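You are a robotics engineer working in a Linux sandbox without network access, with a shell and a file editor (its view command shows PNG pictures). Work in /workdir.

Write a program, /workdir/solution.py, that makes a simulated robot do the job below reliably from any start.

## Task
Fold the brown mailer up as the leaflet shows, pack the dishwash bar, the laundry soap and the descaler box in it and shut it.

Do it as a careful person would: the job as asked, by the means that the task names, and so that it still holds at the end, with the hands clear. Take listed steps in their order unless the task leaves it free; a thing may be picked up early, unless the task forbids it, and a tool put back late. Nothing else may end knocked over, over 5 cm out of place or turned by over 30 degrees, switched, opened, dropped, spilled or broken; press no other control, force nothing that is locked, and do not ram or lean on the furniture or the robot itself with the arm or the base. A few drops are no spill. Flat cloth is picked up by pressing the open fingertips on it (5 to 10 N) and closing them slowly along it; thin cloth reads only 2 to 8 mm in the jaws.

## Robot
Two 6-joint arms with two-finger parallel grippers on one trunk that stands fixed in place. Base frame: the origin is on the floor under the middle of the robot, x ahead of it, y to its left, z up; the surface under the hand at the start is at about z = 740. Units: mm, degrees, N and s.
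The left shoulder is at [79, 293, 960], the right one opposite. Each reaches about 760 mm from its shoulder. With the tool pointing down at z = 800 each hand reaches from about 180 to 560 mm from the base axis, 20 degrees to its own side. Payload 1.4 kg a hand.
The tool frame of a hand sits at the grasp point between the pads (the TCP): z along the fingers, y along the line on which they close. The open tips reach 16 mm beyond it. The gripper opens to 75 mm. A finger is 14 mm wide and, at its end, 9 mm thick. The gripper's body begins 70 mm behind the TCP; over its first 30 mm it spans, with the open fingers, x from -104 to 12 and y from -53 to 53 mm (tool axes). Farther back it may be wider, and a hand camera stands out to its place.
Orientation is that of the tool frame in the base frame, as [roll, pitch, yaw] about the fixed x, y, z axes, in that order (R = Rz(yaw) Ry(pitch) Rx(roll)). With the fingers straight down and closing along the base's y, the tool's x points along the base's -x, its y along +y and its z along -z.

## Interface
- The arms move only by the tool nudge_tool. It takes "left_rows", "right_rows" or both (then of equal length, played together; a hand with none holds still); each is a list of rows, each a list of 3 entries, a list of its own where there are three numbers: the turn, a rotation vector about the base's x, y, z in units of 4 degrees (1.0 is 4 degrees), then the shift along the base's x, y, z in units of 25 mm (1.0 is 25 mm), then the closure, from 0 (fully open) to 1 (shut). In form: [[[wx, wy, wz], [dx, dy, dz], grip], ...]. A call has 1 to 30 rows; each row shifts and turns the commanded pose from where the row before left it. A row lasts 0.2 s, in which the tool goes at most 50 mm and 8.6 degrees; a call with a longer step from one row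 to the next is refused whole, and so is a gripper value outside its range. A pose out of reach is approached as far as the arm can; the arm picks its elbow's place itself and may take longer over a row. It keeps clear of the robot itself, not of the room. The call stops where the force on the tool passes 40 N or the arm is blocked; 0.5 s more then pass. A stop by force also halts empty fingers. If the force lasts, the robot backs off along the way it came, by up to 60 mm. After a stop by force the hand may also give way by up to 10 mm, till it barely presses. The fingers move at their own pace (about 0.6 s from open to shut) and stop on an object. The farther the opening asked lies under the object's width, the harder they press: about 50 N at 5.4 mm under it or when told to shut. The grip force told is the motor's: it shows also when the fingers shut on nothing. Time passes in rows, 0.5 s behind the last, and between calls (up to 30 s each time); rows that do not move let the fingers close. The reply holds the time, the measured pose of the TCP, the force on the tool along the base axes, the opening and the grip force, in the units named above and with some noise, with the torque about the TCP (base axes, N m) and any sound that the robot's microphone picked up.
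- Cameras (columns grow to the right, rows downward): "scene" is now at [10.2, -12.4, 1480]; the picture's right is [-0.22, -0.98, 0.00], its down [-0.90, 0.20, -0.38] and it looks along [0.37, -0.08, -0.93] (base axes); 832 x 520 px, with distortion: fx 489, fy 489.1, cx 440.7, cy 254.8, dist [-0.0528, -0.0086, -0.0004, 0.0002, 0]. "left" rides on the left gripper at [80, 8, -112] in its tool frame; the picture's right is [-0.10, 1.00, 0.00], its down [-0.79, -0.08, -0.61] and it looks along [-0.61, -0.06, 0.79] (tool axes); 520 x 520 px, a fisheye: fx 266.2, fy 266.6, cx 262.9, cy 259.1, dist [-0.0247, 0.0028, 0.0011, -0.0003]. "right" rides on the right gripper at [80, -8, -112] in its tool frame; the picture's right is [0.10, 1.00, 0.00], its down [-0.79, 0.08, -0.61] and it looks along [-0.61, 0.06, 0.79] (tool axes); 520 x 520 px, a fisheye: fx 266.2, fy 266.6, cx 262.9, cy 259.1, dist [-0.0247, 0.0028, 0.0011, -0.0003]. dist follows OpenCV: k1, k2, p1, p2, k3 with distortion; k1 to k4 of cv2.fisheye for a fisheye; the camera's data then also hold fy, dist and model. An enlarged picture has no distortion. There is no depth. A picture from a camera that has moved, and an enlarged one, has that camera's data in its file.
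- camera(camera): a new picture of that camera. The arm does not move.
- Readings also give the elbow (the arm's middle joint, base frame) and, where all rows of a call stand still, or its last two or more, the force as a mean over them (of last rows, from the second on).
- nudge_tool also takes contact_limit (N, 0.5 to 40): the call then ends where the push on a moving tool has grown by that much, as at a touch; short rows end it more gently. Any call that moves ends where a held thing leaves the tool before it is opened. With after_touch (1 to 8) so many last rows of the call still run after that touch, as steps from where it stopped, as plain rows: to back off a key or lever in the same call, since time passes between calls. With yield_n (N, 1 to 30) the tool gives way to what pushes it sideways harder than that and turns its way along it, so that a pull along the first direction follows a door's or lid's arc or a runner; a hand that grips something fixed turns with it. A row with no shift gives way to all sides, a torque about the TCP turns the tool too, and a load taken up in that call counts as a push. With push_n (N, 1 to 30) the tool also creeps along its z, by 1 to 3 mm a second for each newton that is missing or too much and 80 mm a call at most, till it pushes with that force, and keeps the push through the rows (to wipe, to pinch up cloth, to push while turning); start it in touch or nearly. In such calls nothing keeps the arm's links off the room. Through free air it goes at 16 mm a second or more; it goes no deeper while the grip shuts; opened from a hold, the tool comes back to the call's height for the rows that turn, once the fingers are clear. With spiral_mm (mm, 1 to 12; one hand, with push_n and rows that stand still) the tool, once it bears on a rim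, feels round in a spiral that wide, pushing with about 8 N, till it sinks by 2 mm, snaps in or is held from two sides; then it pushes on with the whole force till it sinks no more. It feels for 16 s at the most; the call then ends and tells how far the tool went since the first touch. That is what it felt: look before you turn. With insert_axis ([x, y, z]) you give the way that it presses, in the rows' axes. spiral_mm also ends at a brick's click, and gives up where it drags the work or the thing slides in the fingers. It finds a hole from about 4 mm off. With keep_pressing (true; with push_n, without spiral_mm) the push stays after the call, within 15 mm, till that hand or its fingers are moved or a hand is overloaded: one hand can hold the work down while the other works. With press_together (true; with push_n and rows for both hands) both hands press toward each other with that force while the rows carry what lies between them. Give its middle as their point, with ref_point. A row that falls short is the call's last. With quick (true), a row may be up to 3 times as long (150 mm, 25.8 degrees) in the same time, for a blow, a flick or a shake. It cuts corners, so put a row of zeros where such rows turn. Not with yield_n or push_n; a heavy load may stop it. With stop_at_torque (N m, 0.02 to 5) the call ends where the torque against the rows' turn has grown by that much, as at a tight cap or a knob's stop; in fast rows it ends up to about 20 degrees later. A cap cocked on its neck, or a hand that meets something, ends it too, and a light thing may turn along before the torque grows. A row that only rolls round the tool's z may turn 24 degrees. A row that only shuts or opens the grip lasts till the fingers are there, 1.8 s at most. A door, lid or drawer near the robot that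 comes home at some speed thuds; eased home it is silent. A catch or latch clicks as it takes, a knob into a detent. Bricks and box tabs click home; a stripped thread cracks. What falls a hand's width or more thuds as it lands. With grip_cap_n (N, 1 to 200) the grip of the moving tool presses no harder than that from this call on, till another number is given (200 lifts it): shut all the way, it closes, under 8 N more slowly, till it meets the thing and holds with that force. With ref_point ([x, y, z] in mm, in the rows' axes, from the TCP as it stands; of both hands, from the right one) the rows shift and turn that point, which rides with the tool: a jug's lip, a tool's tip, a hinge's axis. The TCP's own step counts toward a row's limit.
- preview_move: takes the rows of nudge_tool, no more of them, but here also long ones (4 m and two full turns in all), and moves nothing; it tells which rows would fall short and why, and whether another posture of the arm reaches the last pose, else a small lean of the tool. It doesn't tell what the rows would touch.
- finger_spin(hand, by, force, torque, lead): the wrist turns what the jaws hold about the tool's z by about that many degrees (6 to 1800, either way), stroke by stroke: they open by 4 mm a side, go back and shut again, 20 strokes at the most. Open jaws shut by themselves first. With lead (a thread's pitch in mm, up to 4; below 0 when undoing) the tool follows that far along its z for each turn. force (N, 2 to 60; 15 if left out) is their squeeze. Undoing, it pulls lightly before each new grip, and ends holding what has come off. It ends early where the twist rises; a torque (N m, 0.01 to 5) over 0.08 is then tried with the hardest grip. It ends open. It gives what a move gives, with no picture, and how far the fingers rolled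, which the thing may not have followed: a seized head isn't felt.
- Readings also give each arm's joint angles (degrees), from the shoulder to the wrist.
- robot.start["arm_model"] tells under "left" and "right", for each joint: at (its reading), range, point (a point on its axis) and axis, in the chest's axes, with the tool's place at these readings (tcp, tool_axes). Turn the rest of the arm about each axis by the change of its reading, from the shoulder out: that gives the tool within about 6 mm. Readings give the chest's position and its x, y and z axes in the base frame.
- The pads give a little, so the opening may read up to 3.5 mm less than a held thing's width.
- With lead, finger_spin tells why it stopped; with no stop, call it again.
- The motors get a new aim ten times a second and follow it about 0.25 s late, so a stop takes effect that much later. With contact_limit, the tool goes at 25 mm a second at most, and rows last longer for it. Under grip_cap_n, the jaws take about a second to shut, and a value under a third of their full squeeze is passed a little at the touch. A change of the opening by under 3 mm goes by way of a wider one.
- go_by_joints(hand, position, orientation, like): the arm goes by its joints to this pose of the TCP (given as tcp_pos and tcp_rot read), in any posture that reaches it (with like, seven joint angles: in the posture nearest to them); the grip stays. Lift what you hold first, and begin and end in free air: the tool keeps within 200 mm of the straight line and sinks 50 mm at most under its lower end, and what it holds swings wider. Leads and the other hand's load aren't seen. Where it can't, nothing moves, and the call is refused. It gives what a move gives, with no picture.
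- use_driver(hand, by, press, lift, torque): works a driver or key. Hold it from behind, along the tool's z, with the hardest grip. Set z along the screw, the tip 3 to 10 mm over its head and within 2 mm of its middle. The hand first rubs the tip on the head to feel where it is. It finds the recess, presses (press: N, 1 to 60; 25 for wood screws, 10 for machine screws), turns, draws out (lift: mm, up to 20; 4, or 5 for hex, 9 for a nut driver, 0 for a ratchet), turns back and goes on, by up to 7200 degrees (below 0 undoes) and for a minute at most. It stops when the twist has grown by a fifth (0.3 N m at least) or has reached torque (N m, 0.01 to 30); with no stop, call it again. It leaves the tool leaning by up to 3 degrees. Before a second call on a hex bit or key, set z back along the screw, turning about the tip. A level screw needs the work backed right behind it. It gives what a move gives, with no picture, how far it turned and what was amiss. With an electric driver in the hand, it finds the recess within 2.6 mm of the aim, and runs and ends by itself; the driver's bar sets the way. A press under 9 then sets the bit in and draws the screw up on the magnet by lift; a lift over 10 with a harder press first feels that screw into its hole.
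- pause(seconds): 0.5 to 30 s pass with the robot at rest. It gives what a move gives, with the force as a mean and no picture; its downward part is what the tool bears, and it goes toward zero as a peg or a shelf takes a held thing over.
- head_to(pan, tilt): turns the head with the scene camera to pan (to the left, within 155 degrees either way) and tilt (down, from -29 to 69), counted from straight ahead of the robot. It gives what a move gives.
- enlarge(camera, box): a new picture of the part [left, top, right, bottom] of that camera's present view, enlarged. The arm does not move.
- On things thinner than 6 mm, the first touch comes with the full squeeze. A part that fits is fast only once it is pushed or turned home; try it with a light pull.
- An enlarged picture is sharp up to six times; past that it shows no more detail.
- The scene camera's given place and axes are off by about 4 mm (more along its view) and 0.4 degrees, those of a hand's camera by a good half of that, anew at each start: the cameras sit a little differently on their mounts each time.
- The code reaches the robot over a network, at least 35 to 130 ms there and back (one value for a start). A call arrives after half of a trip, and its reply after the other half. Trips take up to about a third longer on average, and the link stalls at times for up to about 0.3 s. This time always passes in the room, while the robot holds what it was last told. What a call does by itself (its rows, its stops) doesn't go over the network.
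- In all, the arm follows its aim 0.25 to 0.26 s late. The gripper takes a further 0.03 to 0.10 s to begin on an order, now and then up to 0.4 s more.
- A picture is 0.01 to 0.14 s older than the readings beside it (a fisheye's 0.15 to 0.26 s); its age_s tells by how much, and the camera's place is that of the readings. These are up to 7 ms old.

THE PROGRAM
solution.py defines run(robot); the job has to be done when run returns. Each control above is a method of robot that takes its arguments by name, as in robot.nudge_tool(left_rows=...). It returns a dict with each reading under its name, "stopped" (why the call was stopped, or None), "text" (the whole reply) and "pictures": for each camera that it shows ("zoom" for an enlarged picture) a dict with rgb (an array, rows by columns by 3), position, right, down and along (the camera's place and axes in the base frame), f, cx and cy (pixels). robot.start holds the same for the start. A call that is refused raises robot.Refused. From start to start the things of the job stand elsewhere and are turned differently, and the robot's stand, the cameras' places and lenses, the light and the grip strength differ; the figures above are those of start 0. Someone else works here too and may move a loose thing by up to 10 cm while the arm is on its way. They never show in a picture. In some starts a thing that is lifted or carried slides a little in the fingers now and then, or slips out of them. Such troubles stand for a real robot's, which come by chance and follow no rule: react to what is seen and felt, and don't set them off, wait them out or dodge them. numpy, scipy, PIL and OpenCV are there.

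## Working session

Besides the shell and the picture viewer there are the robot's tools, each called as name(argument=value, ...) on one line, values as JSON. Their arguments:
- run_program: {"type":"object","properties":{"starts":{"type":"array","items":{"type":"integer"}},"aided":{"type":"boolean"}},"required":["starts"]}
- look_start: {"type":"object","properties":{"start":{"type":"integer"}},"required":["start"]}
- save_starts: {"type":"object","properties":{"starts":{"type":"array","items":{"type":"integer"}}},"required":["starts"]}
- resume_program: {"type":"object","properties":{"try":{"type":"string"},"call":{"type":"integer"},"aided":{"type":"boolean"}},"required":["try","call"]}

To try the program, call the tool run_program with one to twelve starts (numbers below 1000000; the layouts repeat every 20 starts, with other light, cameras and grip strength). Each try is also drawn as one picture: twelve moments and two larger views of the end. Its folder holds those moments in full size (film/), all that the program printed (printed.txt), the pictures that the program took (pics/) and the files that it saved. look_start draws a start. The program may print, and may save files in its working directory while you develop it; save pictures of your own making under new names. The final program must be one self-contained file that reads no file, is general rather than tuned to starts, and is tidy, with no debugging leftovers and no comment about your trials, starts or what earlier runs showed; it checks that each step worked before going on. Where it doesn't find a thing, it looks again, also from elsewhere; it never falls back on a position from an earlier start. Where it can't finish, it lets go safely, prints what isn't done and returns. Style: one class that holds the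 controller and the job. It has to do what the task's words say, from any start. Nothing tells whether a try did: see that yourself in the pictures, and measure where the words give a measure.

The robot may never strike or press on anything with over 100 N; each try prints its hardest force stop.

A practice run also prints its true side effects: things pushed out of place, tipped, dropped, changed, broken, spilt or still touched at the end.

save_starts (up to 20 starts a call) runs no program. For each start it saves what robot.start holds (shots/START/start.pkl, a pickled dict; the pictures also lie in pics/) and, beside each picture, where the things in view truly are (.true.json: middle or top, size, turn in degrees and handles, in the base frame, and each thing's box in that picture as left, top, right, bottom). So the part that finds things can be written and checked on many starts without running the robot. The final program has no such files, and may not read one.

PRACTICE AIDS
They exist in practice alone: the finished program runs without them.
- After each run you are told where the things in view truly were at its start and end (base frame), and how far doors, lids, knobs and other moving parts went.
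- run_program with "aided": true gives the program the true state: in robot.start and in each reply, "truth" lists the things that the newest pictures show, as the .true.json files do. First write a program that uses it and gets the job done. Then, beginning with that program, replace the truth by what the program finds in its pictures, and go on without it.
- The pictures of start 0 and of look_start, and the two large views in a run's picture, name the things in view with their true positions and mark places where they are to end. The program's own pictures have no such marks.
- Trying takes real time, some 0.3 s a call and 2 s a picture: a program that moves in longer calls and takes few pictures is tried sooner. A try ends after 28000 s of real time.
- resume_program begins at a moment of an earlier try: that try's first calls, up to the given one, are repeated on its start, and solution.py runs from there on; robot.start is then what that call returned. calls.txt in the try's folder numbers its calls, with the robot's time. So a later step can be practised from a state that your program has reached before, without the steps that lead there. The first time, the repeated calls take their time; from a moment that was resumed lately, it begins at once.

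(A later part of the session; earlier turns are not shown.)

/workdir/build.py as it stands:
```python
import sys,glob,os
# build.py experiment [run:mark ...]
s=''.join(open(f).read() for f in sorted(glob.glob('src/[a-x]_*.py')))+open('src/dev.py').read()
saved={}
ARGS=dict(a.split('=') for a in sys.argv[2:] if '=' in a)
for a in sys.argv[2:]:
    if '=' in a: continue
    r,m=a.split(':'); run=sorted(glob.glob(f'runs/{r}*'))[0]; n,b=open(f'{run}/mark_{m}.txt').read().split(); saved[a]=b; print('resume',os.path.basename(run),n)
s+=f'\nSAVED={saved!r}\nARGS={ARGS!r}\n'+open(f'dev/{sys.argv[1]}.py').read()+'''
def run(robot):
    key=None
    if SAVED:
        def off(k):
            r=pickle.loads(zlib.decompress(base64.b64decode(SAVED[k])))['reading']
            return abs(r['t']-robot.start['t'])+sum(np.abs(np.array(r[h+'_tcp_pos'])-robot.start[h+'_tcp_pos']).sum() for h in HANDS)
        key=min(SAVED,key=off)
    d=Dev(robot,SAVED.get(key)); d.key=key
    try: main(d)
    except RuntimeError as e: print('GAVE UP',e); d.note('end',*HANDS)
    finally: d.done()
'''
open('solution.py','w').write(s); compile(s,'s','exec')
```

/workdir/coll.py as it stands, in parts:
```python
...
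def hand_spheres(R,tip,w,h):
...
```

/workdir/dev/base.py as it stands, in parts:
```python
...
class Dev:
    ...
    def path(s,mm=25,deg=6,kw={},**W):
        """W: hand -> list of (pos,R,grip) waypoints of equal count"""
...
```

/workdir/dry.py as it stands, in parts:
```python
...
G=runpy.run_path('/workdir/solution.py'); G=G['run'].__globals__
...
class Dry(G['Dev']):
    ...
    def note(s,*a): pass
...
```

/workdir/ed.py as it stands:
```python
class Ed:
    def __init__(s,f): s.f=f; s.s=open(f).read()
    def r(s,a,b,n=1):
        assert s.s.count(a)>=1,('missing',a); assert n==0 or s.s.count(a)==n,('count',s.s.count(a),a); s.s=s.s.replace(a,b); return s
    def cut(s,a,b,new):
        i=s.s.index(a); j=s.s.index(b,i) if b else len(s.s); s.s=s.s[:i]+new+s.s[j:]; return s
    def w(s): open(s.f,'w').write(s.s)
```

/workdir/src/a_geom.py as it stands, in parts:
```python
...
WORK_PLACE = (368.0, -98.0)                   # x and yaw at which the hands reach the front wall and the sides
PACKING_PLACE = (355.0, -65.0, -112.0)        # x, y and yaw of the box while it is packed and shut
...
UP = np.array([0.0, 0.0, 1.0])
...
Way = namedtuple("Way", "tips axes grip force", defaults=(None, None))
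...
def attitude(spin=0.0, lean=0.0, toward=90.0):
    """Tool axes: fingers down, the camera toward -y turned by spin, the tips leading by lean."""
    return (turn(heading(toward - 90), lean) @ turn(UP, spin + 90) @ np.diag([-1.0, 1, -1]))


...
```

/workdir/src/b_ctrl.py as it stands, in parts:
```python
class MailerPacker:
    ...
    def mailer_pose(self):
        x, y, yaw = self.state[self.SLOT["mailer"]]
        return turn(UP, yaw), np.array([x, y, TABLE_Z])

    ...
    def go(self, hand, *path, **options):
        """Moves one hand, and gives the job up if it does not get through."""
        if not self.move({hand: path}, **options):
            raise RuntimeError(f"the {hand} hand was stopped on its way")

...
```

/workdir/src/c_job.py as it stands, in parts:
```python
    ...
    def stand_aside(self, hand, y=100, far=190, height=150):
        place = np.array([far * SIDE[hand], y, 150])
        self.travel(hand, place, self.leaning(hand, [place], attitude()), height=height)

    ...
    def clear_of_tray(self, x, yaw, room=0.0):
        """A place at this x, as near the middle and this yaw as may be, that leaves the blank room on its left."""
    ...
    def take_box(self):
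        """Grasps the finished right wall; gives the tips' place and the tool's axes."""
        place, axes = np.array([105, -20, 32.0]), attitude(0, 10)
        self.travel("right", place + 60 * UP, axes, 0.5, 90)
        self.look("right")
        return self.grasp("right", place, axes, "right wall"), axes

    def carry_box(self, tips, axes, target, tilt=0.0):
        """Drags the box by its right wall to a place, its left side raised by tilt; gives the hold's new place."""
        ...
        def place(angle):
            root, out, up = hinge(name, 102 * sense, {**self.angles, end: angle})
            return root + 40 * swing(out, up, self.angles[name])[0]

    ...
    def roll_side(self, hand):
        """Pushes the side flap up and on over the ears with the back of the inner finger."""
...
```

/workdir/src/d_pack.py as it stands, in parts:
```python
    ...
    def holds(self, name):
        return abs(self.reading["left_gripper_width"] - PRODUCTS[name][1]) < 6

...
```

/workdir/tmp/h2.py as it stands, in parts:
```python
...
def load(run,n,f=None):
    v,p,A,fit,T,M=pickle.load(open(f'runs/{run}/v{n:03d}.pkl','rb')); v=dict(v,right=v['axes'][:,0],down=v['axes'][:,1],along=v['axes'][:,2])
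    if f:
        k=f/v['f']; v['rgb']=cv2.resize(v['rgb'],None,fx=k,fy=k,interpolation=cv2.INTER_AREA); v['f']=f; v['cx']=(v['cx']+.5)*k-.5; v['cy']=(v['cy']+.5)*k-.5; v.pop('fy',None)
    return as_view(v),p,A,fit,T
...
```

View /workdir/runs/120_start39/film.png

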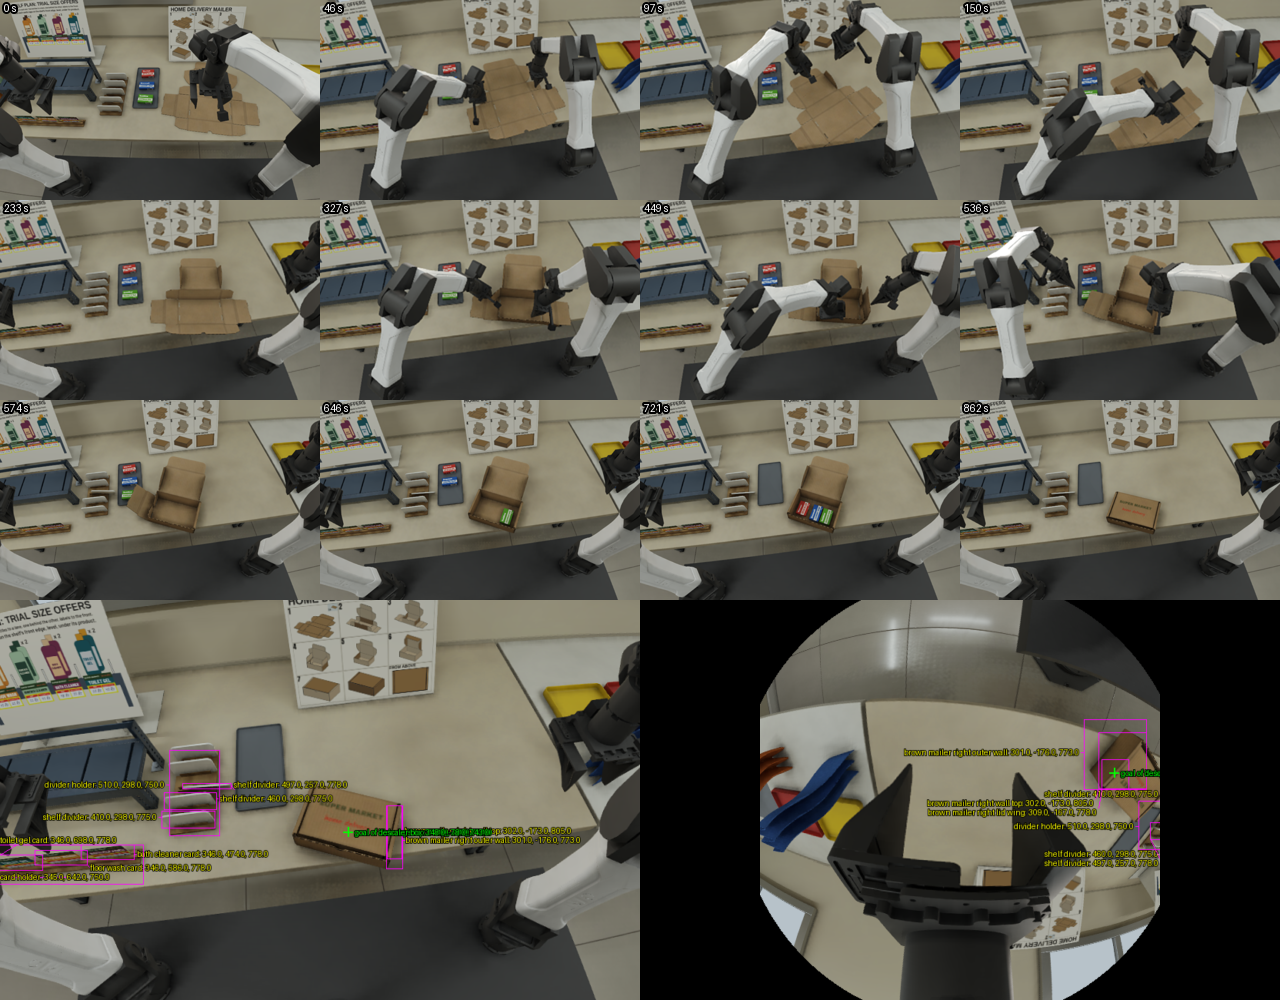

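```bash
cd /workdir; cat scan.py; cat dry.py | head -80; python3 - <<'E'
import json,glob
for s in range(20):
    f=glob.glob(f'shots/{s}/pics/*scene*.true.json') or glob.glob(f'shots/{s}/*scene*.true.json')
    T=json.load(open(f[0])); T=T if isinstance(T,list) else T.get('things',T)
    D=[t for t in T if t['name'] in('shelf divider',)]
    P=[t for t in T if t['name'] in('dishwash bar','descaler box')]
    M=[t for t in T if t['name']=='brown mailer']
    print(s,[list(map(round,t['centre'][:2])) for t in M],[list(map(round,t['centre'][:2])) for t in P],sorted(list(map(round,t['centre'][:2])) for t in D)[:1],D[0].get('size') if D else '')
print(sorted({t['name'] for t in T if 'mailer' not in t['name']}))
E
```

```text
# scan.py tags x,x,.. y,y,.. yaw,yaw,..  : which steps fail in reach or clearance at these places
import os; os.environ['OMP_NUM_THREADS']=os.environ['OPENBLAS_NUM_THREADS']='1'
import sys,io,re,contextlib,multiprocessing as mp,itertools
import dry; from dry import *
STEPS=G['STEPS']
class Fixed(Dry):
    def slide_blank(s): pass
    def drag_to_work_place(s,*a,**k): pass
def one(a):
    tag,M=a; f=Fake(); d=Fixed(f); f.d=d; d.key=None; d.tag=tag; d.products={n:(np.array([450,250-85*k,752.]),0.) for k,n in enumerate(G['PRODUCTS'])}
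    d.state[18:]=M; d.park('left','right'); S=d.steps()
    for st in S[:STEPS.index(tag)]: d.angles.update(st[2])
    if STEPS.index(tag)>2: d.angles.update(back=68 if STEPS.index(tag)<11 else 87,lid=-68 if STEPS.index(tag)<15 else -5)
    if tag=='front': d.angles['front']=24
    if STEPS.index(tag)>4:
        for n in('left front ear','right front ear'): d.angles.setdefault(n,-18)
        d.angles['front']=87 if STEPS.index(tag)!=9 else 79
    o=io.StringIO()
    with contextlib.redirect_stdout(o): d.attempt(*S[STEPS.index(tag)][1:])
    t=o.getvalue(); r=''
    if 'GAVE UP' in t: r+='X'+('l' if 'left hand' in t else 'r')
    if "('row'" in t: r+='R'
    P=[int(x) for x in re.findall(r"plate': (-?\d+)",t)]; N=[int(x) for x in re.findall(r"near \((-?\d+)",t)]
    if P: r+=f'p{min(P)}'
    if N: r+=f'n{min(N)}'
    if os.environ.get('V') and r: print(tag,M,t)
    return f'{tag}:{r}' if r else ''
if __name__=='__main__':
    tags=sys.argv[1].split(','); X,Y,W=([float(v) for v in a.split(',')] for a in sys.argv[2:5])
    Ms=list(itertools.product(X,Y,W)); R=mp.Pool(2).map(one,[(t,M) for M in Ms for t in tags],1)
    for k,M in enumerate(Ms): print(*map(int,M),'|',*filter(None,R[k*len(tags):(k+1)*len(tags)]))
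# dry run of solution.py (dev build) with an ideal arm and no sight
import coll,sys,os,pickle,zlib,base64,runpy,numpy as np,traceback
from scipy.spatial.transform import Rotation as Rot
G=runpy.run_path('/workdir/solution.py'); G=G['run'].__globals__
os.makedirs('/tmp/dry',exist_ok=True); os.chdir('/tmp/dry')
S=pickle.load(open('/workdir/shots/14/start.pkl','rb'))
LIMIT=int(sys.argv[1]) if __name__=='__main__' else 28
class Fake:
    Refused=Exception
    def __init__(s): s.start=S
    def nudge_tool(s,**kw):
        d=s.d; r=dict(d.reading); r.update(stopped=None,text=''); d.clicks+=1; n=0
        n=len(kw.get('left_rows') or kw['right_rows']); pose={h:d.read_pose(h) for h in('left','right')}; worst=(999,); bad={}
        for k in range(n):
            for h in pose:
                rows=kw.get(h+'_rows')
                if not rows: continue
                R,p=pose[h]; w,t,g=rows[k]
                assert np.linalg.norm(w)*4<8.6 and np.linalg.norm(t)*25<50 and -1e-9<=g<=1+1e-9,(w,t,g)
                R=Rot.from_rotvec(np.array(w)*4,degrees=True).as_matrix()@R; p=p+25*np.array(t); pose[h]=R,p
                if k%2==1 or k==n-1:
                    q,m=d.inverse(h,(R,p))
                    if m>1: bad[h]=('row',k,p.round(),q.round(),round(m,1))
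                    r[h+'_joint angles']=list(np.insert(q,2,0)); d.reading=dict(r)
                r[h+'_tcp_pos']=p; r[h+'_tcp_rot']=Rot.from_matrix(R).as_euler('xyz',degrees=True); r[h+'_gripper_width']=max(75*(1-g),Dry.w); r[h+'_contact_force']=np.zeros(3)
            if k%2==1 or k==n-1: worst=min(worst,coll.clearance(S['arm_model'],*[np.array(r[h+'_joint angles'])[coll.J] for h in pose],*[r[h+'_gripper_width'] for h in pose])+(k,))
            for h in pose:
                R,p=pose[h]
                if p[0]>320 or p[2]>900 or not kw.get(h+'_rows'): continue
                c=min(np.hypot(max(q[0][0]-171,0),max(q[0][2]-828,0))-q[1] for q in coll.hand_spheres(R,p+16*R[:,2],r[h+'_gripper_width'],h))
                if c<19: bad[h+' plate']=min(round(c),bad.get(h+' plate',99))
        where=[f.name+str(f.lineno) for f in traceback.extract_stack() if f.name not in('<module>','main','go','move','send','f','nudge_tool','attempt')]
        if bad: print('   DRY reach',bad,where)
        if worst[0]<LIMIT-8: print('   DRY near',worst,where)
        r['t']=round(r['t']+.2*n+.6,1); return r
    def pause(s,seconds): return s.d.reading
    def head_to(s,**k): return s.d.reading
G['find_product']=lambda v,n,c,s:Dry.me.products[n]
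class Dry(G['Dev']):
    def view_of(s,*a): Dry.me=s
    def take_product(s,n): Dry.w=G['PRODUCTS'][n][1]; return super().take_product(n)
    def hold_front_wall(s,*a): Dry.w=8.; return super().hold_front_wall(*a)
    w=8.
    def look(s,*a,**k): return {'share':1}
    def move(s,paths,step=45.,**o):
        A=s.__dict__.setdefault('cmd',{h:(s.inverse(h,s.aim[h])[0],s.grip[h]) for h in s.aim}); worst=(999,)
        for k,st in enumerate(zip(*paths.values())):
            for h,w in zip(paths,st):
                w=G['Way'](*w); f=None if w.force is None else s.mailer_pose()[0]@w.force
                A[h]=(s.inverse(h,s.offset_pose(h,s.to_base(h,w.tips,w.axes),-1,f))[0],A[h][1] if w.grip is None else w.grip)
            worst=min(worst,coll.clearance(S['arm_model'],A['left'][0],A['right'][0],75*(1-A['left'][1]),75*(1-A['right'][1]))+(k,))
        if worst[0]<LIMIT: print('   DRY aims near',worst,[f.name for f in traceback.extract_stack() if f.name not in('<module>','main','go','move','attempt')])
        return super().move({h:[G['Way'](*w)._replace(force=None) for w in p] for h,p in paths.items()},step,**o)
    def send(s,poses,*a,**k):
        if traceback.extract_stack()[-2].name!='move': s.__dict__.pop('cmd',None)
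        return super().send(poses,*a,**k)
    def press(s,h,f,seconds=1,*a,**k): assert seconds<=6 and 1<=f<=30,(f,seconds)
    def inspect(s,*o):
        s.park('left','right')
    def shot(s,*a,**k): pass
    def a(s,n): return 80.
    def note(s,*a): pass
    def mark(s,n): pass
    def lag(s,h): return s.where(h)[0]
    def touch_down(s,h,p,a,depth=9): s.go(h,(p,a)); return p[2]
    def find_mailer(s): s.state[18:]=TRUE['brown mailer']
    def seek_products(s):
        s.park('left','right')
        for n in G['PRODUCTS']: s.products.setdefault(n,(np.array([*TRUE[n][:2],752.]),TRUE[n][2]))
    def release(s):
        R,t=s.mailer_pose(); s.products[s.carried[0]]=(R@s.where('left')[0]+t,s.state[20]+90); super().release(); Dry.w=8.
    def slide_product(s,n,d): print('   slide',n,s.products[n][0],d,s.product_hold(n)[2:]); super().slide_product(n,d)
    def find_fingertips(s,*a): return True
    def absorb(s,*a): return {}
    def attempt(s,step,goal,least):
        try: step()
        except RuntimeError as e: print('   GAVE UP',s.tag,e,[f.name+str(f.lineno) for f in traceback.extract_tb(e.__traceback__)[1:]])
        s.park('left','right'); s.angles.update(goal); 'tuck' in goal and s.inspect_lid()
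import json,glob
if __name__!='__main__': pass
0 [[272, -117]] [[530, 202], [362, 177]] [[310, 347]] [5.0, 111.0, 55.0]
1 [[221, -178]] [[232, 182], [402, 178]] [] 
2 [[325, -84]] [[571, 236], [402, 225]] [[360, 397]] [5.0, 111.0, 55.0]
3 [[286, -107]] [[458, 279], [288, 281]] [] 
4 [[285, -275]] [[292, 187], [462, 173]] [[260, 347]] [5.0, 111.0, 55.0]
5 [[302, -256]] [[449, 157], [281, 133]] [[260, 347]] [5.0, 111.0, 55.0]
6 [[282, -136]] [[270, 276], [434, 232]] [] 
7 [[284, -142]] [[263, 218], [430, 188]] [] 
8 [[235, -159]] [[427, 243], [263, 291]] [[260, 447]] [5.0, 111.0, 55.0]
9 [[383, -268]] [[559, 227], [558, 57]] [[360, 347]] [5.0, 111.0, 55.0]
10 [[306, -153]] [[605, 286], [435, 296]] [[310, 447]] [5.0, 111.0, 55.0]
11 [[285, -186]] [[494, 184], [328, 220]] [[310, 397]] [5.0, 111.0, 55.0]
12 [[376, -54]] [[590, 147], [555, 313]] [[360, 447]] [5.0, 111.0, 55.0]
13 [[332, -106]] [[513, 208], [349, 252]] [[310, 397]] [5.0, 111.0, 55.0]
14 [[324, -141]] [[511, 231], [346, 190]] [[310, 397]] [5.0, 111.0, 55.0]
15 [[320, -86]] [[274, 273], [440, 239]] [[310, 447]] [5.0, 111.0, 55.0]
16 [[271, -28]] [[453, 269], [283, 280]] [[260, 447]] [5.0, 111.0, 55.0]
17 [[333, -169]] [[358, 175], [520, 127]] [] 
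18 [[266, -117]] [[509, 225], [342, 257]] [] 
19 [[432, -200]] [[481, 129], [651, 130]] [[410, 297]] [5.0, 111.0, 55.0]
['bath cleaner card', 'descaler box', 'dishwash bar', 'floor wash card', 'laundry soap', 'shelf divider']
```

```bash
cd /workdir; cat coll.py | head -50; cat > tmp/dv.py <<'E'
# how near the hands come to the shelf dividers (at ends of calls)
import sys,glob,pickle,re,numpy as np; sys.path.insert(0,'.')
import coll
from scipy.spatial.transform import Rotation as Rot
for d in sorted(sum((glob.glob(f'runs/{r}_*') for r in sys.argv[1:]),[])):
    try: L=pickle.load(open(d+'/log.pkl','rb'))
    except Exception: continue
    D=[t['centre'] for n,k,r in L[:40] for t in r.get('truth',[]) if t['name']=='shelf divider']
    if not D: print(d,'none'); continue
    x0=min(c[0] for c in D); y0=np.median([c[1] for c in D])
    marks=[(int(n),t) for t,n in re.findall(r'MARK (\w+) (\d+)',open(d+'/notes.txt').read())]
    W={}
    for n,k,r in L:
        if 'left_tcp_pos' not in r: continue
        R=Rot.from_euler('xyz',r['left_tcp_rot'],degrees=True).as_matrix(); p=np.array(r['left_tcp_pos'])
        c=min(np.linalg.norm([max(x0-q[0][0],q[0][0]-x0-200,0),max(abs(q[0][1]-y0)-55,0),max(q[0][2]-803,0)])-q[1] for q in coll.hand_spheres(R,p+16*R[:,2],r['left_gripper_width'],'left'))
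        tag=next((t for m,t in marks if m>=n),'end')
        if c<W.get(tag,(60,))[0]: W[tag]=(round(c),n)
    print(d,round(y0),W)
E
python3 tmp/dv.py 117 118 119 120
```

```text
import numpy as np
from scipy.spatial.transform import Rotation as Rot
J=[0,1,3,4,5,6]
def turn(a,d): a=np.array(a,float); return Rot.from_rotvec(a/np.linalg.norm(a)*d,degrees=True).as_matrix()
def chain(model,q):
    R,t=np.eye(3),np.array([0,0,960.]); P=[];A=[]
    for i,a in zip(J,q):
        p,ax=np.array(model['point'][i]),model['axis'][i]; P.append(R@p+t); A.append(R@ax)
        r=turn(ax,a-model['at'][i]); R,t=R@r,t+R@(p-r@p)
    return P,A,R@np.array(model['tool_axes']).T,R@model['tcp']+t
def seg(a,b,r,name,n=None):
    n=n or max(2,int(np.linalg.norm(b-a)/8)+1); return [(a+(b-a)*f,r,name) for f in np.linspace(0,1,n)]
def hand_spheres(R,tip,w,h):
    T=lambda x,y,z: tip+R@np.array([x,y,-z]); S=[]
    S+=seg(T(-46,0,110),T(-46,0,200),29,'cyl')
    b=40+13*w/75
    for x in (-92,-70,-46,-22,0): S+=seg(T(x,-b+13,93),T(x,b-13,93),13,'body')
    sy=8 if h=='left' else -8
    S+=seg(T(84,sy,138),T(84,sy,138),20,'cam',1)+seg(T(-20,0,150),T(70,sy,148),9,'arm')
    for s in(-1,1):
        S+=seg(T(1,s*(w/2+2),3),T(0,s*(w/2+4),28),4,'fin')+seg(T(0,s*(w/2+4),28),T(-4,s*(w/2+12),68),8,'fin')+seg(T(-12,s*(w/2+3),18),T(-88,s*(w/2+12),72),6,'slant')
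    return S
def spheres(model,q,w,h):
    P,A,R,p=chain(model,q); tip=p+16*R[:,2]; S=hand_spheres(R,tip,w,h)
    S+=seg(P[2],P[3],32,'fore')+seg(P[3]-A[3]*15,P[3]+A[3]*15,33,'j4')+seg(P[3],P[4],28,'l4')
    u=(P[4]-P[5]); u=A[4]*np.sign(u@A[4]); S+=seg(P[4]-u*40,P[4]+u*12,31,'j5')
    return np.array([s[0] for s in S]),np.array([s[1] for s in S]),[s[2] for s in S]
def clearance(models,ql,qr,wl,wr):
    a,ra,na=spheres(models['left'],ql,wl,'left'); b,rb,nb=spheres(models['right'],qr,wr,'right')
    D=np.linalg.norm(a[:,None]-b[None],axis=2)-ra[:,None]-rb[None]; i,j=np.unravel_index(D.argmin(),D.shape)
    return round(D.min()),na[i],nb[j]
if __name__=='__main__':
    import pickle,glob
    M=pickle.load(open('shots/14/start.pkl','rb'))['arm_model']
    for f in sorted(glob.glob('runs/*/log.pkl')):
        L=pickle.load(open(f,'rb')); best=(999,)
        for e in L:
            i,r=e[0],e[-1]
            if not isinstance(r,dict) or 'left_joint angles' not in r: continue
            q=[np.array(r[h+'_joint angles'])[J] for h in('left','right')]
            if np.linalg.norm(np.array(r['left_tcp_pos'])-r['right_tcp_pos'])>330: continue
            c=clearance(M,*q,r['left_gripper_width'],r['right_gripper_width'])
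            if 'meet the other' in r.get('text',''): print(f[5:16],i,'MEET',c)
            elif c<best: best=c+(i,)
        if best[0]<25: print(f[5:16],'free',best)
runs/117_start13 397 {'packed': (38, 438)}
runs/117_start19 297 {'second': (-2, 380), 'left': (10, 402), 'packed': (28, 434)}
runs/117_start5 347 {'second': (36, 327), 'left': (41, 372), 'packed': (27, 404)}
runs/117_start6 447 {'packed': (51, 415)}
runs/117_start7 447 {}
runs/117_start8 447 {}
runs/118_start10 447 {}
runs/118_start11 397 {}
runs/118_start12 447 {}
runs/118_start14 397 {'packed': (23, 617)}
runs/118_start3 447 {'packed': (51, 430)}
runs/118_start9 347 {}
runs/119_start11 397 {}
runs/119_start15 447 {}
runs/119_start16 447 {'packed': (59, 463)}
runs/119_start17 347 {'second': (17, 334), 'left': (48, 356)}
runs/119_start18 447 {}
runs/119_start9 347 {'second': (3, 333), 'left': (37, 355), 'packed': (6, 388)}
runs/120_start20 347 {'second': (35, 333), 'left': (48, 355), 'packed': (30, 408)}
runs/120_start21 397 {'packed': (46, 442)}
runs/120_start22 397 {'second': (58, 366), 'packed': (42, 440)}
runs/120_start24 347 {'second': (30, 361), 'left': (36, 385), 'packed': (27, 463)}
runs/120_start28 447 {'packed': (47, 464)}
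runs/120_start30 447 {'packed': (43, 428)}
runs/120_start32 447 {'packed': (26, 445)}
runs/120_start39 297 {'second': (-1, 367), 'left': (15, 389), 'packed': (-1, 463)}
```

```bash
cd /workdir; sed -i 's/def look(s,\*a,\*\*k): return {.share.:1}/def look(s,*a,**k): return True/' dry.py; cat > tmp/scan2.py <<'E'
import sys; sys.argv=['x']+sys.argv[1:]
exec(open('scan.py').read().replace("d.state[18:]=M;","d.state[18:]=M; G['PACKING_PLACE']=M;"))
E
time PYTHONPATH=. python3 tmp/scan2.py second,left 340,360,380 -100,-140,-180,-215 -98,-112
```

```text
Traceback (most recent call last):
  File "/workdir/tmp/scan2.py", line 2, in <module>
    exec(open('scan.py').read().replace("d.state[18:]=M;","d.state[18:]=M; G['PACKING_PLACE']=M;"))
    ~~~~^^^^^^^^^^^^^^^^^^^^^^^^^^^^^^^^^^^^^^^^^^^^^^^^^^^^^^^^^^^^^^^^^^^^^^^^^^^^^^^^^^^^^^^^^^^
  File "<string>", line 4, in <module>
  File "/workdir/dry.py", line 4, in <module>
    G=runpy.run_path('/workdir/solution.py'); G=G['run'].__globals__
  File "/workdir/solution.py", line 10, in <module>
    import cv2
ModuleNotFoundError: No module named 'cv2'

real	0m0.311s
user	0m0.244s
sys	0m0.049s
```

```bash
cd /workdir; echo $PYTHONPATH; sed -i '1i import sys; sys.path.insert(0,".")' tmp/scan2.py; time python3 tmp/scan2.py second,left 340,360,380 -100,-140,-180,-215 -98,-112
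```

```text
340 -100 -98 |
340 -100 -112 |
340 -140 -98 | left:R
340 -140 -112 | left:R
340 -180 -98 | left:R
340 -180 -112 | left:R
340 -215 -98 | left:R
340 -215 -112 | left:R
360 -100 -98 |
360 -100 -112 |
360 -140 -98 | left:R
360 -140 -112 | left:R
360 -180 -98 | left:R
360 -180 -112 | left:R
360 -215 -98 | left:R
360 -215 -112 | left:R
380 -100 -98 | left:R
380 -100 -112 | left:R
380 -140 -98 | left:R
380 -140 -112 | left:R
380 -180 -98 | left:R
380 -180 -112 | left:R
380 -215 -98 | left:R
380 -215 -112 | left:R
real	0m18.194s
user	0m34.222s
sys	0m0.457s
```

```bash
cd /workdir; V=1 python3 tmp/scan2.py left 340,360 -140,-180 -98,-112 | cut -c1-260 | head -60
```

```text
left (340.0, -140.0, -112.0)    DRY reach {'left': ('row', 10, array([359., -35., 807.]), array([ 53.,  84.,   9.,  88., 110.,  33.]), np.float64(43.2))} ['Pool119', '__init__215', '_repopulate_pool306', '_repopulate_pool_static329', 'start121', '_Popen288', '
   DRY reach {'left': ('row', 1, array([359., -35., 807.]), array([ 53.,  82.,  14.,  88., 110.,  33.]), np.float64(7.8))} ['Pool119', '__init__215', '_repopulate_pool306', '_repopulate_pool_static329', 'start121', '_Popen288', '__init__20', '_launch84', '_boo

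left (340.0, -180.0, -112.0)    DRY reach {'left': ('row', 10, array([359., -75., 807.]), array([ 55.,  88.,   2.,  88., 110.,  36.]), np.float64(38.2))} ['Pool119', '__init__215', '_repopulate_pool306', '_repopulate_pool_static329', 'start121', '_Popen288', '
   DRY reach {'left': ('row', 4, array([359., -75., 808.]), array([51., 75., 24., 84., 97., 29.]), np.float64(17.7))} ['Pool119', '__init__215', '_repopulate_pool306', '_repopulate_pool_static329', 'start121', '_Popen288', '__init__20', '_launch84', '_bootstra

left (360.0, -140.0, -112.0)    DRY reach {'left': ('row', 8, array([379., -35., 807.]), array([ 51.,  88.,   2.,  88., 111.,  31.]), np.float64(15.6))} ['Pool119', '__init__215', '_repopulate_pool306', '_repopulate_pool_static329', 'start121', '_Popen288', '_
   DRY reach {'left': ('row', 1, array([379., -35., 807.]), array([ 51.,  88.,   2.,  88., 111.,  31.]), np.float64(15.7))} ['Pool119', '__init__215', '_repopulate_pool306', '_repopulate_pool_static329', 'start121', '_Popen288', '__init__20', '_launch84', '_bo

left (360.0, -180.0, -112.0)    DRY reach {'left': ('row', 2, array([379., -74., 809.]), array([47., 78., 17., 84., 90., 25.]), np.float64(2.0))} ['Pool119', '__init__215', '_repopulate_pool306', '_repopulate_pool_static329', 'start121', '_Popen288', '__init__
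   DRY reach {'left': ('row', 0, array([379., -74., 809.]), array([47., 78., 17., 84., 90., 25.]), np.float64(2.0))} ['Pool119', '__init__215', '_repopulate_pool306', '_repopulate_pool_static329', 'start121', '_Popen288', '__init__20', '_launch84', '_bootstrap
   DRY reach {'left': ('row', 0, array([379., -74., 809.]), array([47., 78., 17., 84., 90., 25.]), np.float64(2.0))} ['Pool119', '__init__215', '_repopulate_pool306', '_repopulate_pool_static329', 'start121', '_Popen288', '__init__20', '_launch84', '_bootstrap
   DRY reach {'left': ('row', 9, array([379., -75., 807.]), array([ 54.,  88.,   2.,  88., 110.,  34.]), np.float64(41.7))} ['Pool119', '__init__215', '_repopulate_pool306', '_repopulate_pool_static329', 'start121', '_Popen288', '__init__20', '_launch84', '_bo
   DRY reach {'left': ('row', 3, array([379., -75., 808.]), array([50., 83.,  9., 88., 97., 28.]), np.float64(21.0))} ['Pool119', '__init__215', '_repopulate_pool306', '_repopulate_pool_static329', 'start121', '_Popen288', '__init__20', '_launch84', '_bootstra

340 -140 -98 | left:R
340 -140 -112 | left:R
340 -180 -98 | left:R
340 -180 -112 | left:R
360 -140 -98 | left:R
360 -140 -112 | left:R
360 -180 -98 | left:R
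360 -180 -112 | left:R
```

```bash
cd /workdir; python3 tmp/scan2.py left,lid,tuck,shut 330,345,360 -65,-85,-105,-120 -108,-114,-120; python3 - <<'E'
import sys,glob,pickle,re,numpy as np
import coll
from scipy.spatial.transform import Rotation as Rot
for d,ns,x0,y0 in (('120_start39',(389,462,463,464,475),410,297),('119_start9',(387,388,389),360,347),('118_start14',(617,),310,397)):
  L=pickle.load(open(f'runs/{d}/log.pkl','rb'))
  for n,k,r in L:
    if n in ns and 'left_tcp_pos' in r:
        R=Rot.from_euler('xyz',r['left_tcp_rot'],degrees=True).as_matrix(); p=np.array(r['left_tcp_pos'])
        c=min((np.linalg.norm([max(x0-q[0][0],q[0][0]-x0-200,0),max(abs(q[0][1]-y0)-55,0),max(q[0][2]-803,0)])-q[1],q[2],tuple(q[0].round())) for q in coll.hand_spheres(R,p+16*R[:,2],r['left_gripper_width'],'left'))
        print(d,n,c,p,R[:,0].round(2),R[:,2].round(2))
E
```

```text
330 -65 -108 |
330 -65 -114 |
330 -65 -120 |
330 -85 -108 |
330 -85 -114 |
330 -85 -120 |
330 -105 -108 |
330 -105 -114 |
330 -105 -120 |
330 -120 -108 |
330 -120 -114 |
330 -120 -120 |
345 -65 -108 |
345 -65 -114 |
345 -65 -120 |
345 -85 -108 |
345 -85 -114 |
345 -85 -120 |
345 -105 -108 |
345 -105 -114 |
345 -105 -120 |
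345 -120 -108 |
345 -120 -114 |
345 -120 -120 |
360 -65 -108 |
360 -65 -114 |
360 -65 -120 |
360 -85 -108 |
360 -85 -114 |
360 -85 -120 |
360 -105 -108 |
360 -105 -114 |
360 -105 -120 |
360 -120 -108 | left:R
360 -120 -114 | left:R
360 -120 -120 | left:R
120_start39 389 (np.float64(14.82964758407476), 'fin', (np.float64(457.0), np.float64(221.0), np.float64(812.0))) [440.1 177.3 803.2] [-0.94  0.34 -0.  ] [-0.08 -0.24 -0.97]
120_start39 462 (np.float64(7.71521074929278), 'cam', (np.float64(631.0), np.float64(275.0), np.float64(821.0))) [651.2 133.4 780.3] [ 0.06  0.78 -0.62] [ 0.27 -0.61 -0.74]
120_start39 463 (np.float64(-1.2029343066562888), 'cam', (np.float64(587.0), np.float64(272.0), np.float64(822.0))) [605.6 131.  779.9] [ 0.05  0.79 -0.62] [ 0.25 -0.61 -0.75]
120_start39 464 (np.float64(34.56052536161917), 'cam', (np.float64(588.0), np.float64(273.0), np.float64(858.0))) [607.6 131.7 816.3] [ 0.05  0.78 -0.62] [ 0.26 -0.61 -0.75]
120_start39 475 (np.float64(36.8719974590457), 'cam', (np.float64(583.0), np.float64(248.0), np.float64(860.0))) [606.2 129.9 772.7] [-0.07  0.94 -0.33] [ 0.21 -0.31 -0.93]
119_start9 387 (np.float64(7.996851945262595), 'fin', (np.float64(542.0), np.float64(277.0), np.float64(809.0))) [552.1 228.7 769.1] [-0.96 -0.03 -0.29] [ 0.29 -0.07 -0.95]
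119_start9 388 (np.float64(6.112565137836958), 'fin', (np.float64(540.0), np.float64(279.0), np.float64(808.0))) [551.7 228.3 760.7] [-0.96 -0.02 -0.29] [ 0.29 -0.07 -0.96]
119_start9 389 (np.float64(7.267579238327663), 'fin', (np.float64(540.0), np.float64(278.0), np.float64(810.0))) [550.9 227.8 762.4] [-0.96 -0.02 -0.29] [ 0.29 -0.07 -0.96]
118_start14 617 (np.float64(22.576736293848626), 'cam', (np.float64(495.0), np.float64(355.0), np.float64(846.0))) [510.2 234.7 759.9] [-0.2   0.92 -0.34] [ 0.05 -0.34 -0.94]
```

```bash
cd /workdir; cat > tmp/e.py <<'E'
from ed import Ed
Ed('src/a_geom.py').r('PACKING_PLACE = (355.0, -65.0, -112.0)','PACKING_PLACE = (352.0, -88.0, -112.0)').w()
Ed('src/c_job.py').r('''        """Takes the box to the packing place with the left flap in the air, and bends that up."""
        self.stand_aside("left", 0, 300)
        tips, axes = self.take_box()
        tips = self.carry_box(tips, axes, PACKING_PLACE, 9);''','''        """Tips the box by its right wall, to get a finger under the left flap, and bends that up."""
        self.stand_aside("left", 0, 300)
        tips, axes = self.take_box()
        tips = self.carry_box(tips, axes, self.clear_of_tray(*WORK_PLACE, 5), 9);''').r('''        self.go("right", Way(*self.take_box(), None, -8 * UP))
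        self.roll_side("left")''','''        tips, axes = self.take_box()
        self.go("right", Way(self.carry_box(tips, axes, PACKING_PLACE), axes, None, -8 * UP)); self.note('carried', 'right')
        self.roll_side("left")''').w()
Ed('src/d_pack.py').r('''                axes = off_robot @ attitude(spin, lean, spin + 90)
                try:''','''                axes = off_robot @ attitude(spin, lean, spin + 90)
                toward_shelf = (self.mailer_pose()[0] @ axes[:, 0])[1] > 0.3
                if toward_shelf and lean > 18:      # the camera would dip to the height of what stands there
                    continue
                try:''').r('''                toward_shelf = place[1] > 230 and (self.mailer_pose()[0] @ axes[:, 0])[1] > 0.5
                holds.append((tilt + lean / 4 + 6 * toward_shelf, extra @ axes, lean, tilt))''','''                holds.append((tilt + lean / 4 + 6 * (toward_shelf and place[1] > 230), extra @ axes, lean, tilt))''').r('np.clip((room - 10) / 2, 3, 11)','np.clip((room - 10) / 2, 3, 10)').w()
E
python3 tmp/e.py; python3 build.py x1; sed -n '80,200p' dry.py; python3 dry.py 28 19 9 12 17 4 16 | cut -c1-250; python3 scan.py second 368 -80,-120,-215 -98,-80
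```

```text
if __name__!='__main__': pass
elif G['SAVED']:
  for key,b in G['SAVED'].items():
    f=Fake(); d=Dry(f,b); f.d=d; d.key=key; d.aim={h:d.read_pose(h) for h in d.aim}; print('dry',key); G['main'](d)
else:
  for k in map(int,sys.argv[2:]):
    TRUE={}; S=pickle.load(open(f'/workdir/shots/{k}/start.pkl','rb')); print('start',k)
    for fn in glob.glob(f'/workdir/shots/{k}/pics/*.true.json'):
        D=json.load(open(fn))
        for t in (D if isinstance(D,list) else D.get('things',D)): TRUE[t['name']]=t['centre'][:2]+[t['yaw']] if 'centre' in t and 'yaw' in t else None
    f=Fake(); d=Dry(f); f.d=d; d.key=None
    try: G['main'](d)
    except RuntimeError as e: print('GAVE UP',e,[f.name for f in traceback.extract_tb(e.__traceback__)[1:]])
start 19
   slide descaler box [651. 130. 752.] [ 17.5 -36.   -0. ] (18, np.float64(20.000000000000004))
   slide descaler box [611.1 127.2 752. ] [ 17.5 -36.   -0. ] (18, np.float64(15.000000000000002))
start 9
start 12
start 17
start 4
start 16
368 -80 -98 | second:R
368 -80 -80 | second:R
368 -120 -98 | second:R
368 -120 -80 | second:R
368 -215 -98 | second:R
368 -215 -80 | second:R
```

```bash
cd /workdir; V=1 python3 scan.py second 368 -80,-215 -98 | sed "s/\['Pool.*'one[0-9]*',//" | cut -c1-300; sed -i 's/def drag_to_work_place(s,\*a,\*\*k): pass/def drag_to_work_place(s,*a,**k): pass\n    def clear_of_tray(s,*a): return tuple(s.state[18:])/' scan.py;  python3 scan.py second 355,368,380 -80,-120,-215 -98,-80
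```

```text
second (368.0, -215.0, -98.0)    DRY reach {'left': ('row', 6, array([492.,  29., 789.]), array([20., 93.,  2., 88., 56., 21.]), np.float64(27.1))}  'stand_second_side1208', 'travel647']
   DRY reach {'left': ('row', 1, array([471.,  -7., 787.]), array([24., 93.,  2., 88., 55., 26.]), np.float64(22.5))}  'stand_second_side1209']
   DRY reach {'left': ('row', 2, array([465., -18., 809.]), array([26., 89.,  5., 88., 58., 29.]), np.float64(22.2))}  'stand_second_side1210', 'go_both585']
   DRY reach {'left': ('row', 7, array([ 416., -101.,  868.]), array([38., 83.,  2., 88., 65., 42.]), np.float64(24.6))}  'stand_second_side1212']
   DRY reach {'left': ('row', 8, array([490.,  26., 806.]), array([20., 91.,  2., 88., 56., 22.]), np.float64(25.6))}  'stand_second_side1214', 'leave_flap1160']

368 -80 -98 | second:R
368 -215 -98 | second:R
355 -80 -98 |
355 -80 -80 |
355 -120 -98 |
355 -120 -80 |
355 -215 -98 |
355 -215 -80 |
368 -80 -98 |
368 -80 -80 |
368 -120 -98 |
368 -120 -80 |
368 -215 -98 |
368 -215 -80 |
380 -80 -98 |
380 -80 -80 |
380 -120 -98 |
380 -120 -80 |
380 -215 -98 |
380 -215 -80 |
```

```bash
cd /workdir; cat > tmp/e.py <<'E'
from ed import Ed
Ed('src/c_job.py').r('self.carry_box(tips, axes, self.clear_of_tray(*WORK_PLACE, 5), 9)','self.carry_box(tips, axes, (WORK_PLACE[0], max(self.state[19], -180), WORK_PLACE[1]), 9)').w()
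E
python3 tmp/e.py; python3 build.py x1; python3 dry.py 28 0 1 2 3 5 6 7 8 9 10 11 13 14 15 18 | cut -c1-250
```

```text
start 0
start 1
   DRY reach {'left plate': 16} ['raise_back_wall1052']
   DRY reach {'left plate': 18} ['pack1527', 'take_product41', 'take_product1433', 'travel647']
start 2
start 3
start 5
start 6
start 7
start 8
   DRY reach {'left plate': 13} ['raise_back_wall1052']
start 9
start 10
start 11
start 13
start 14
start 15
start 18
```

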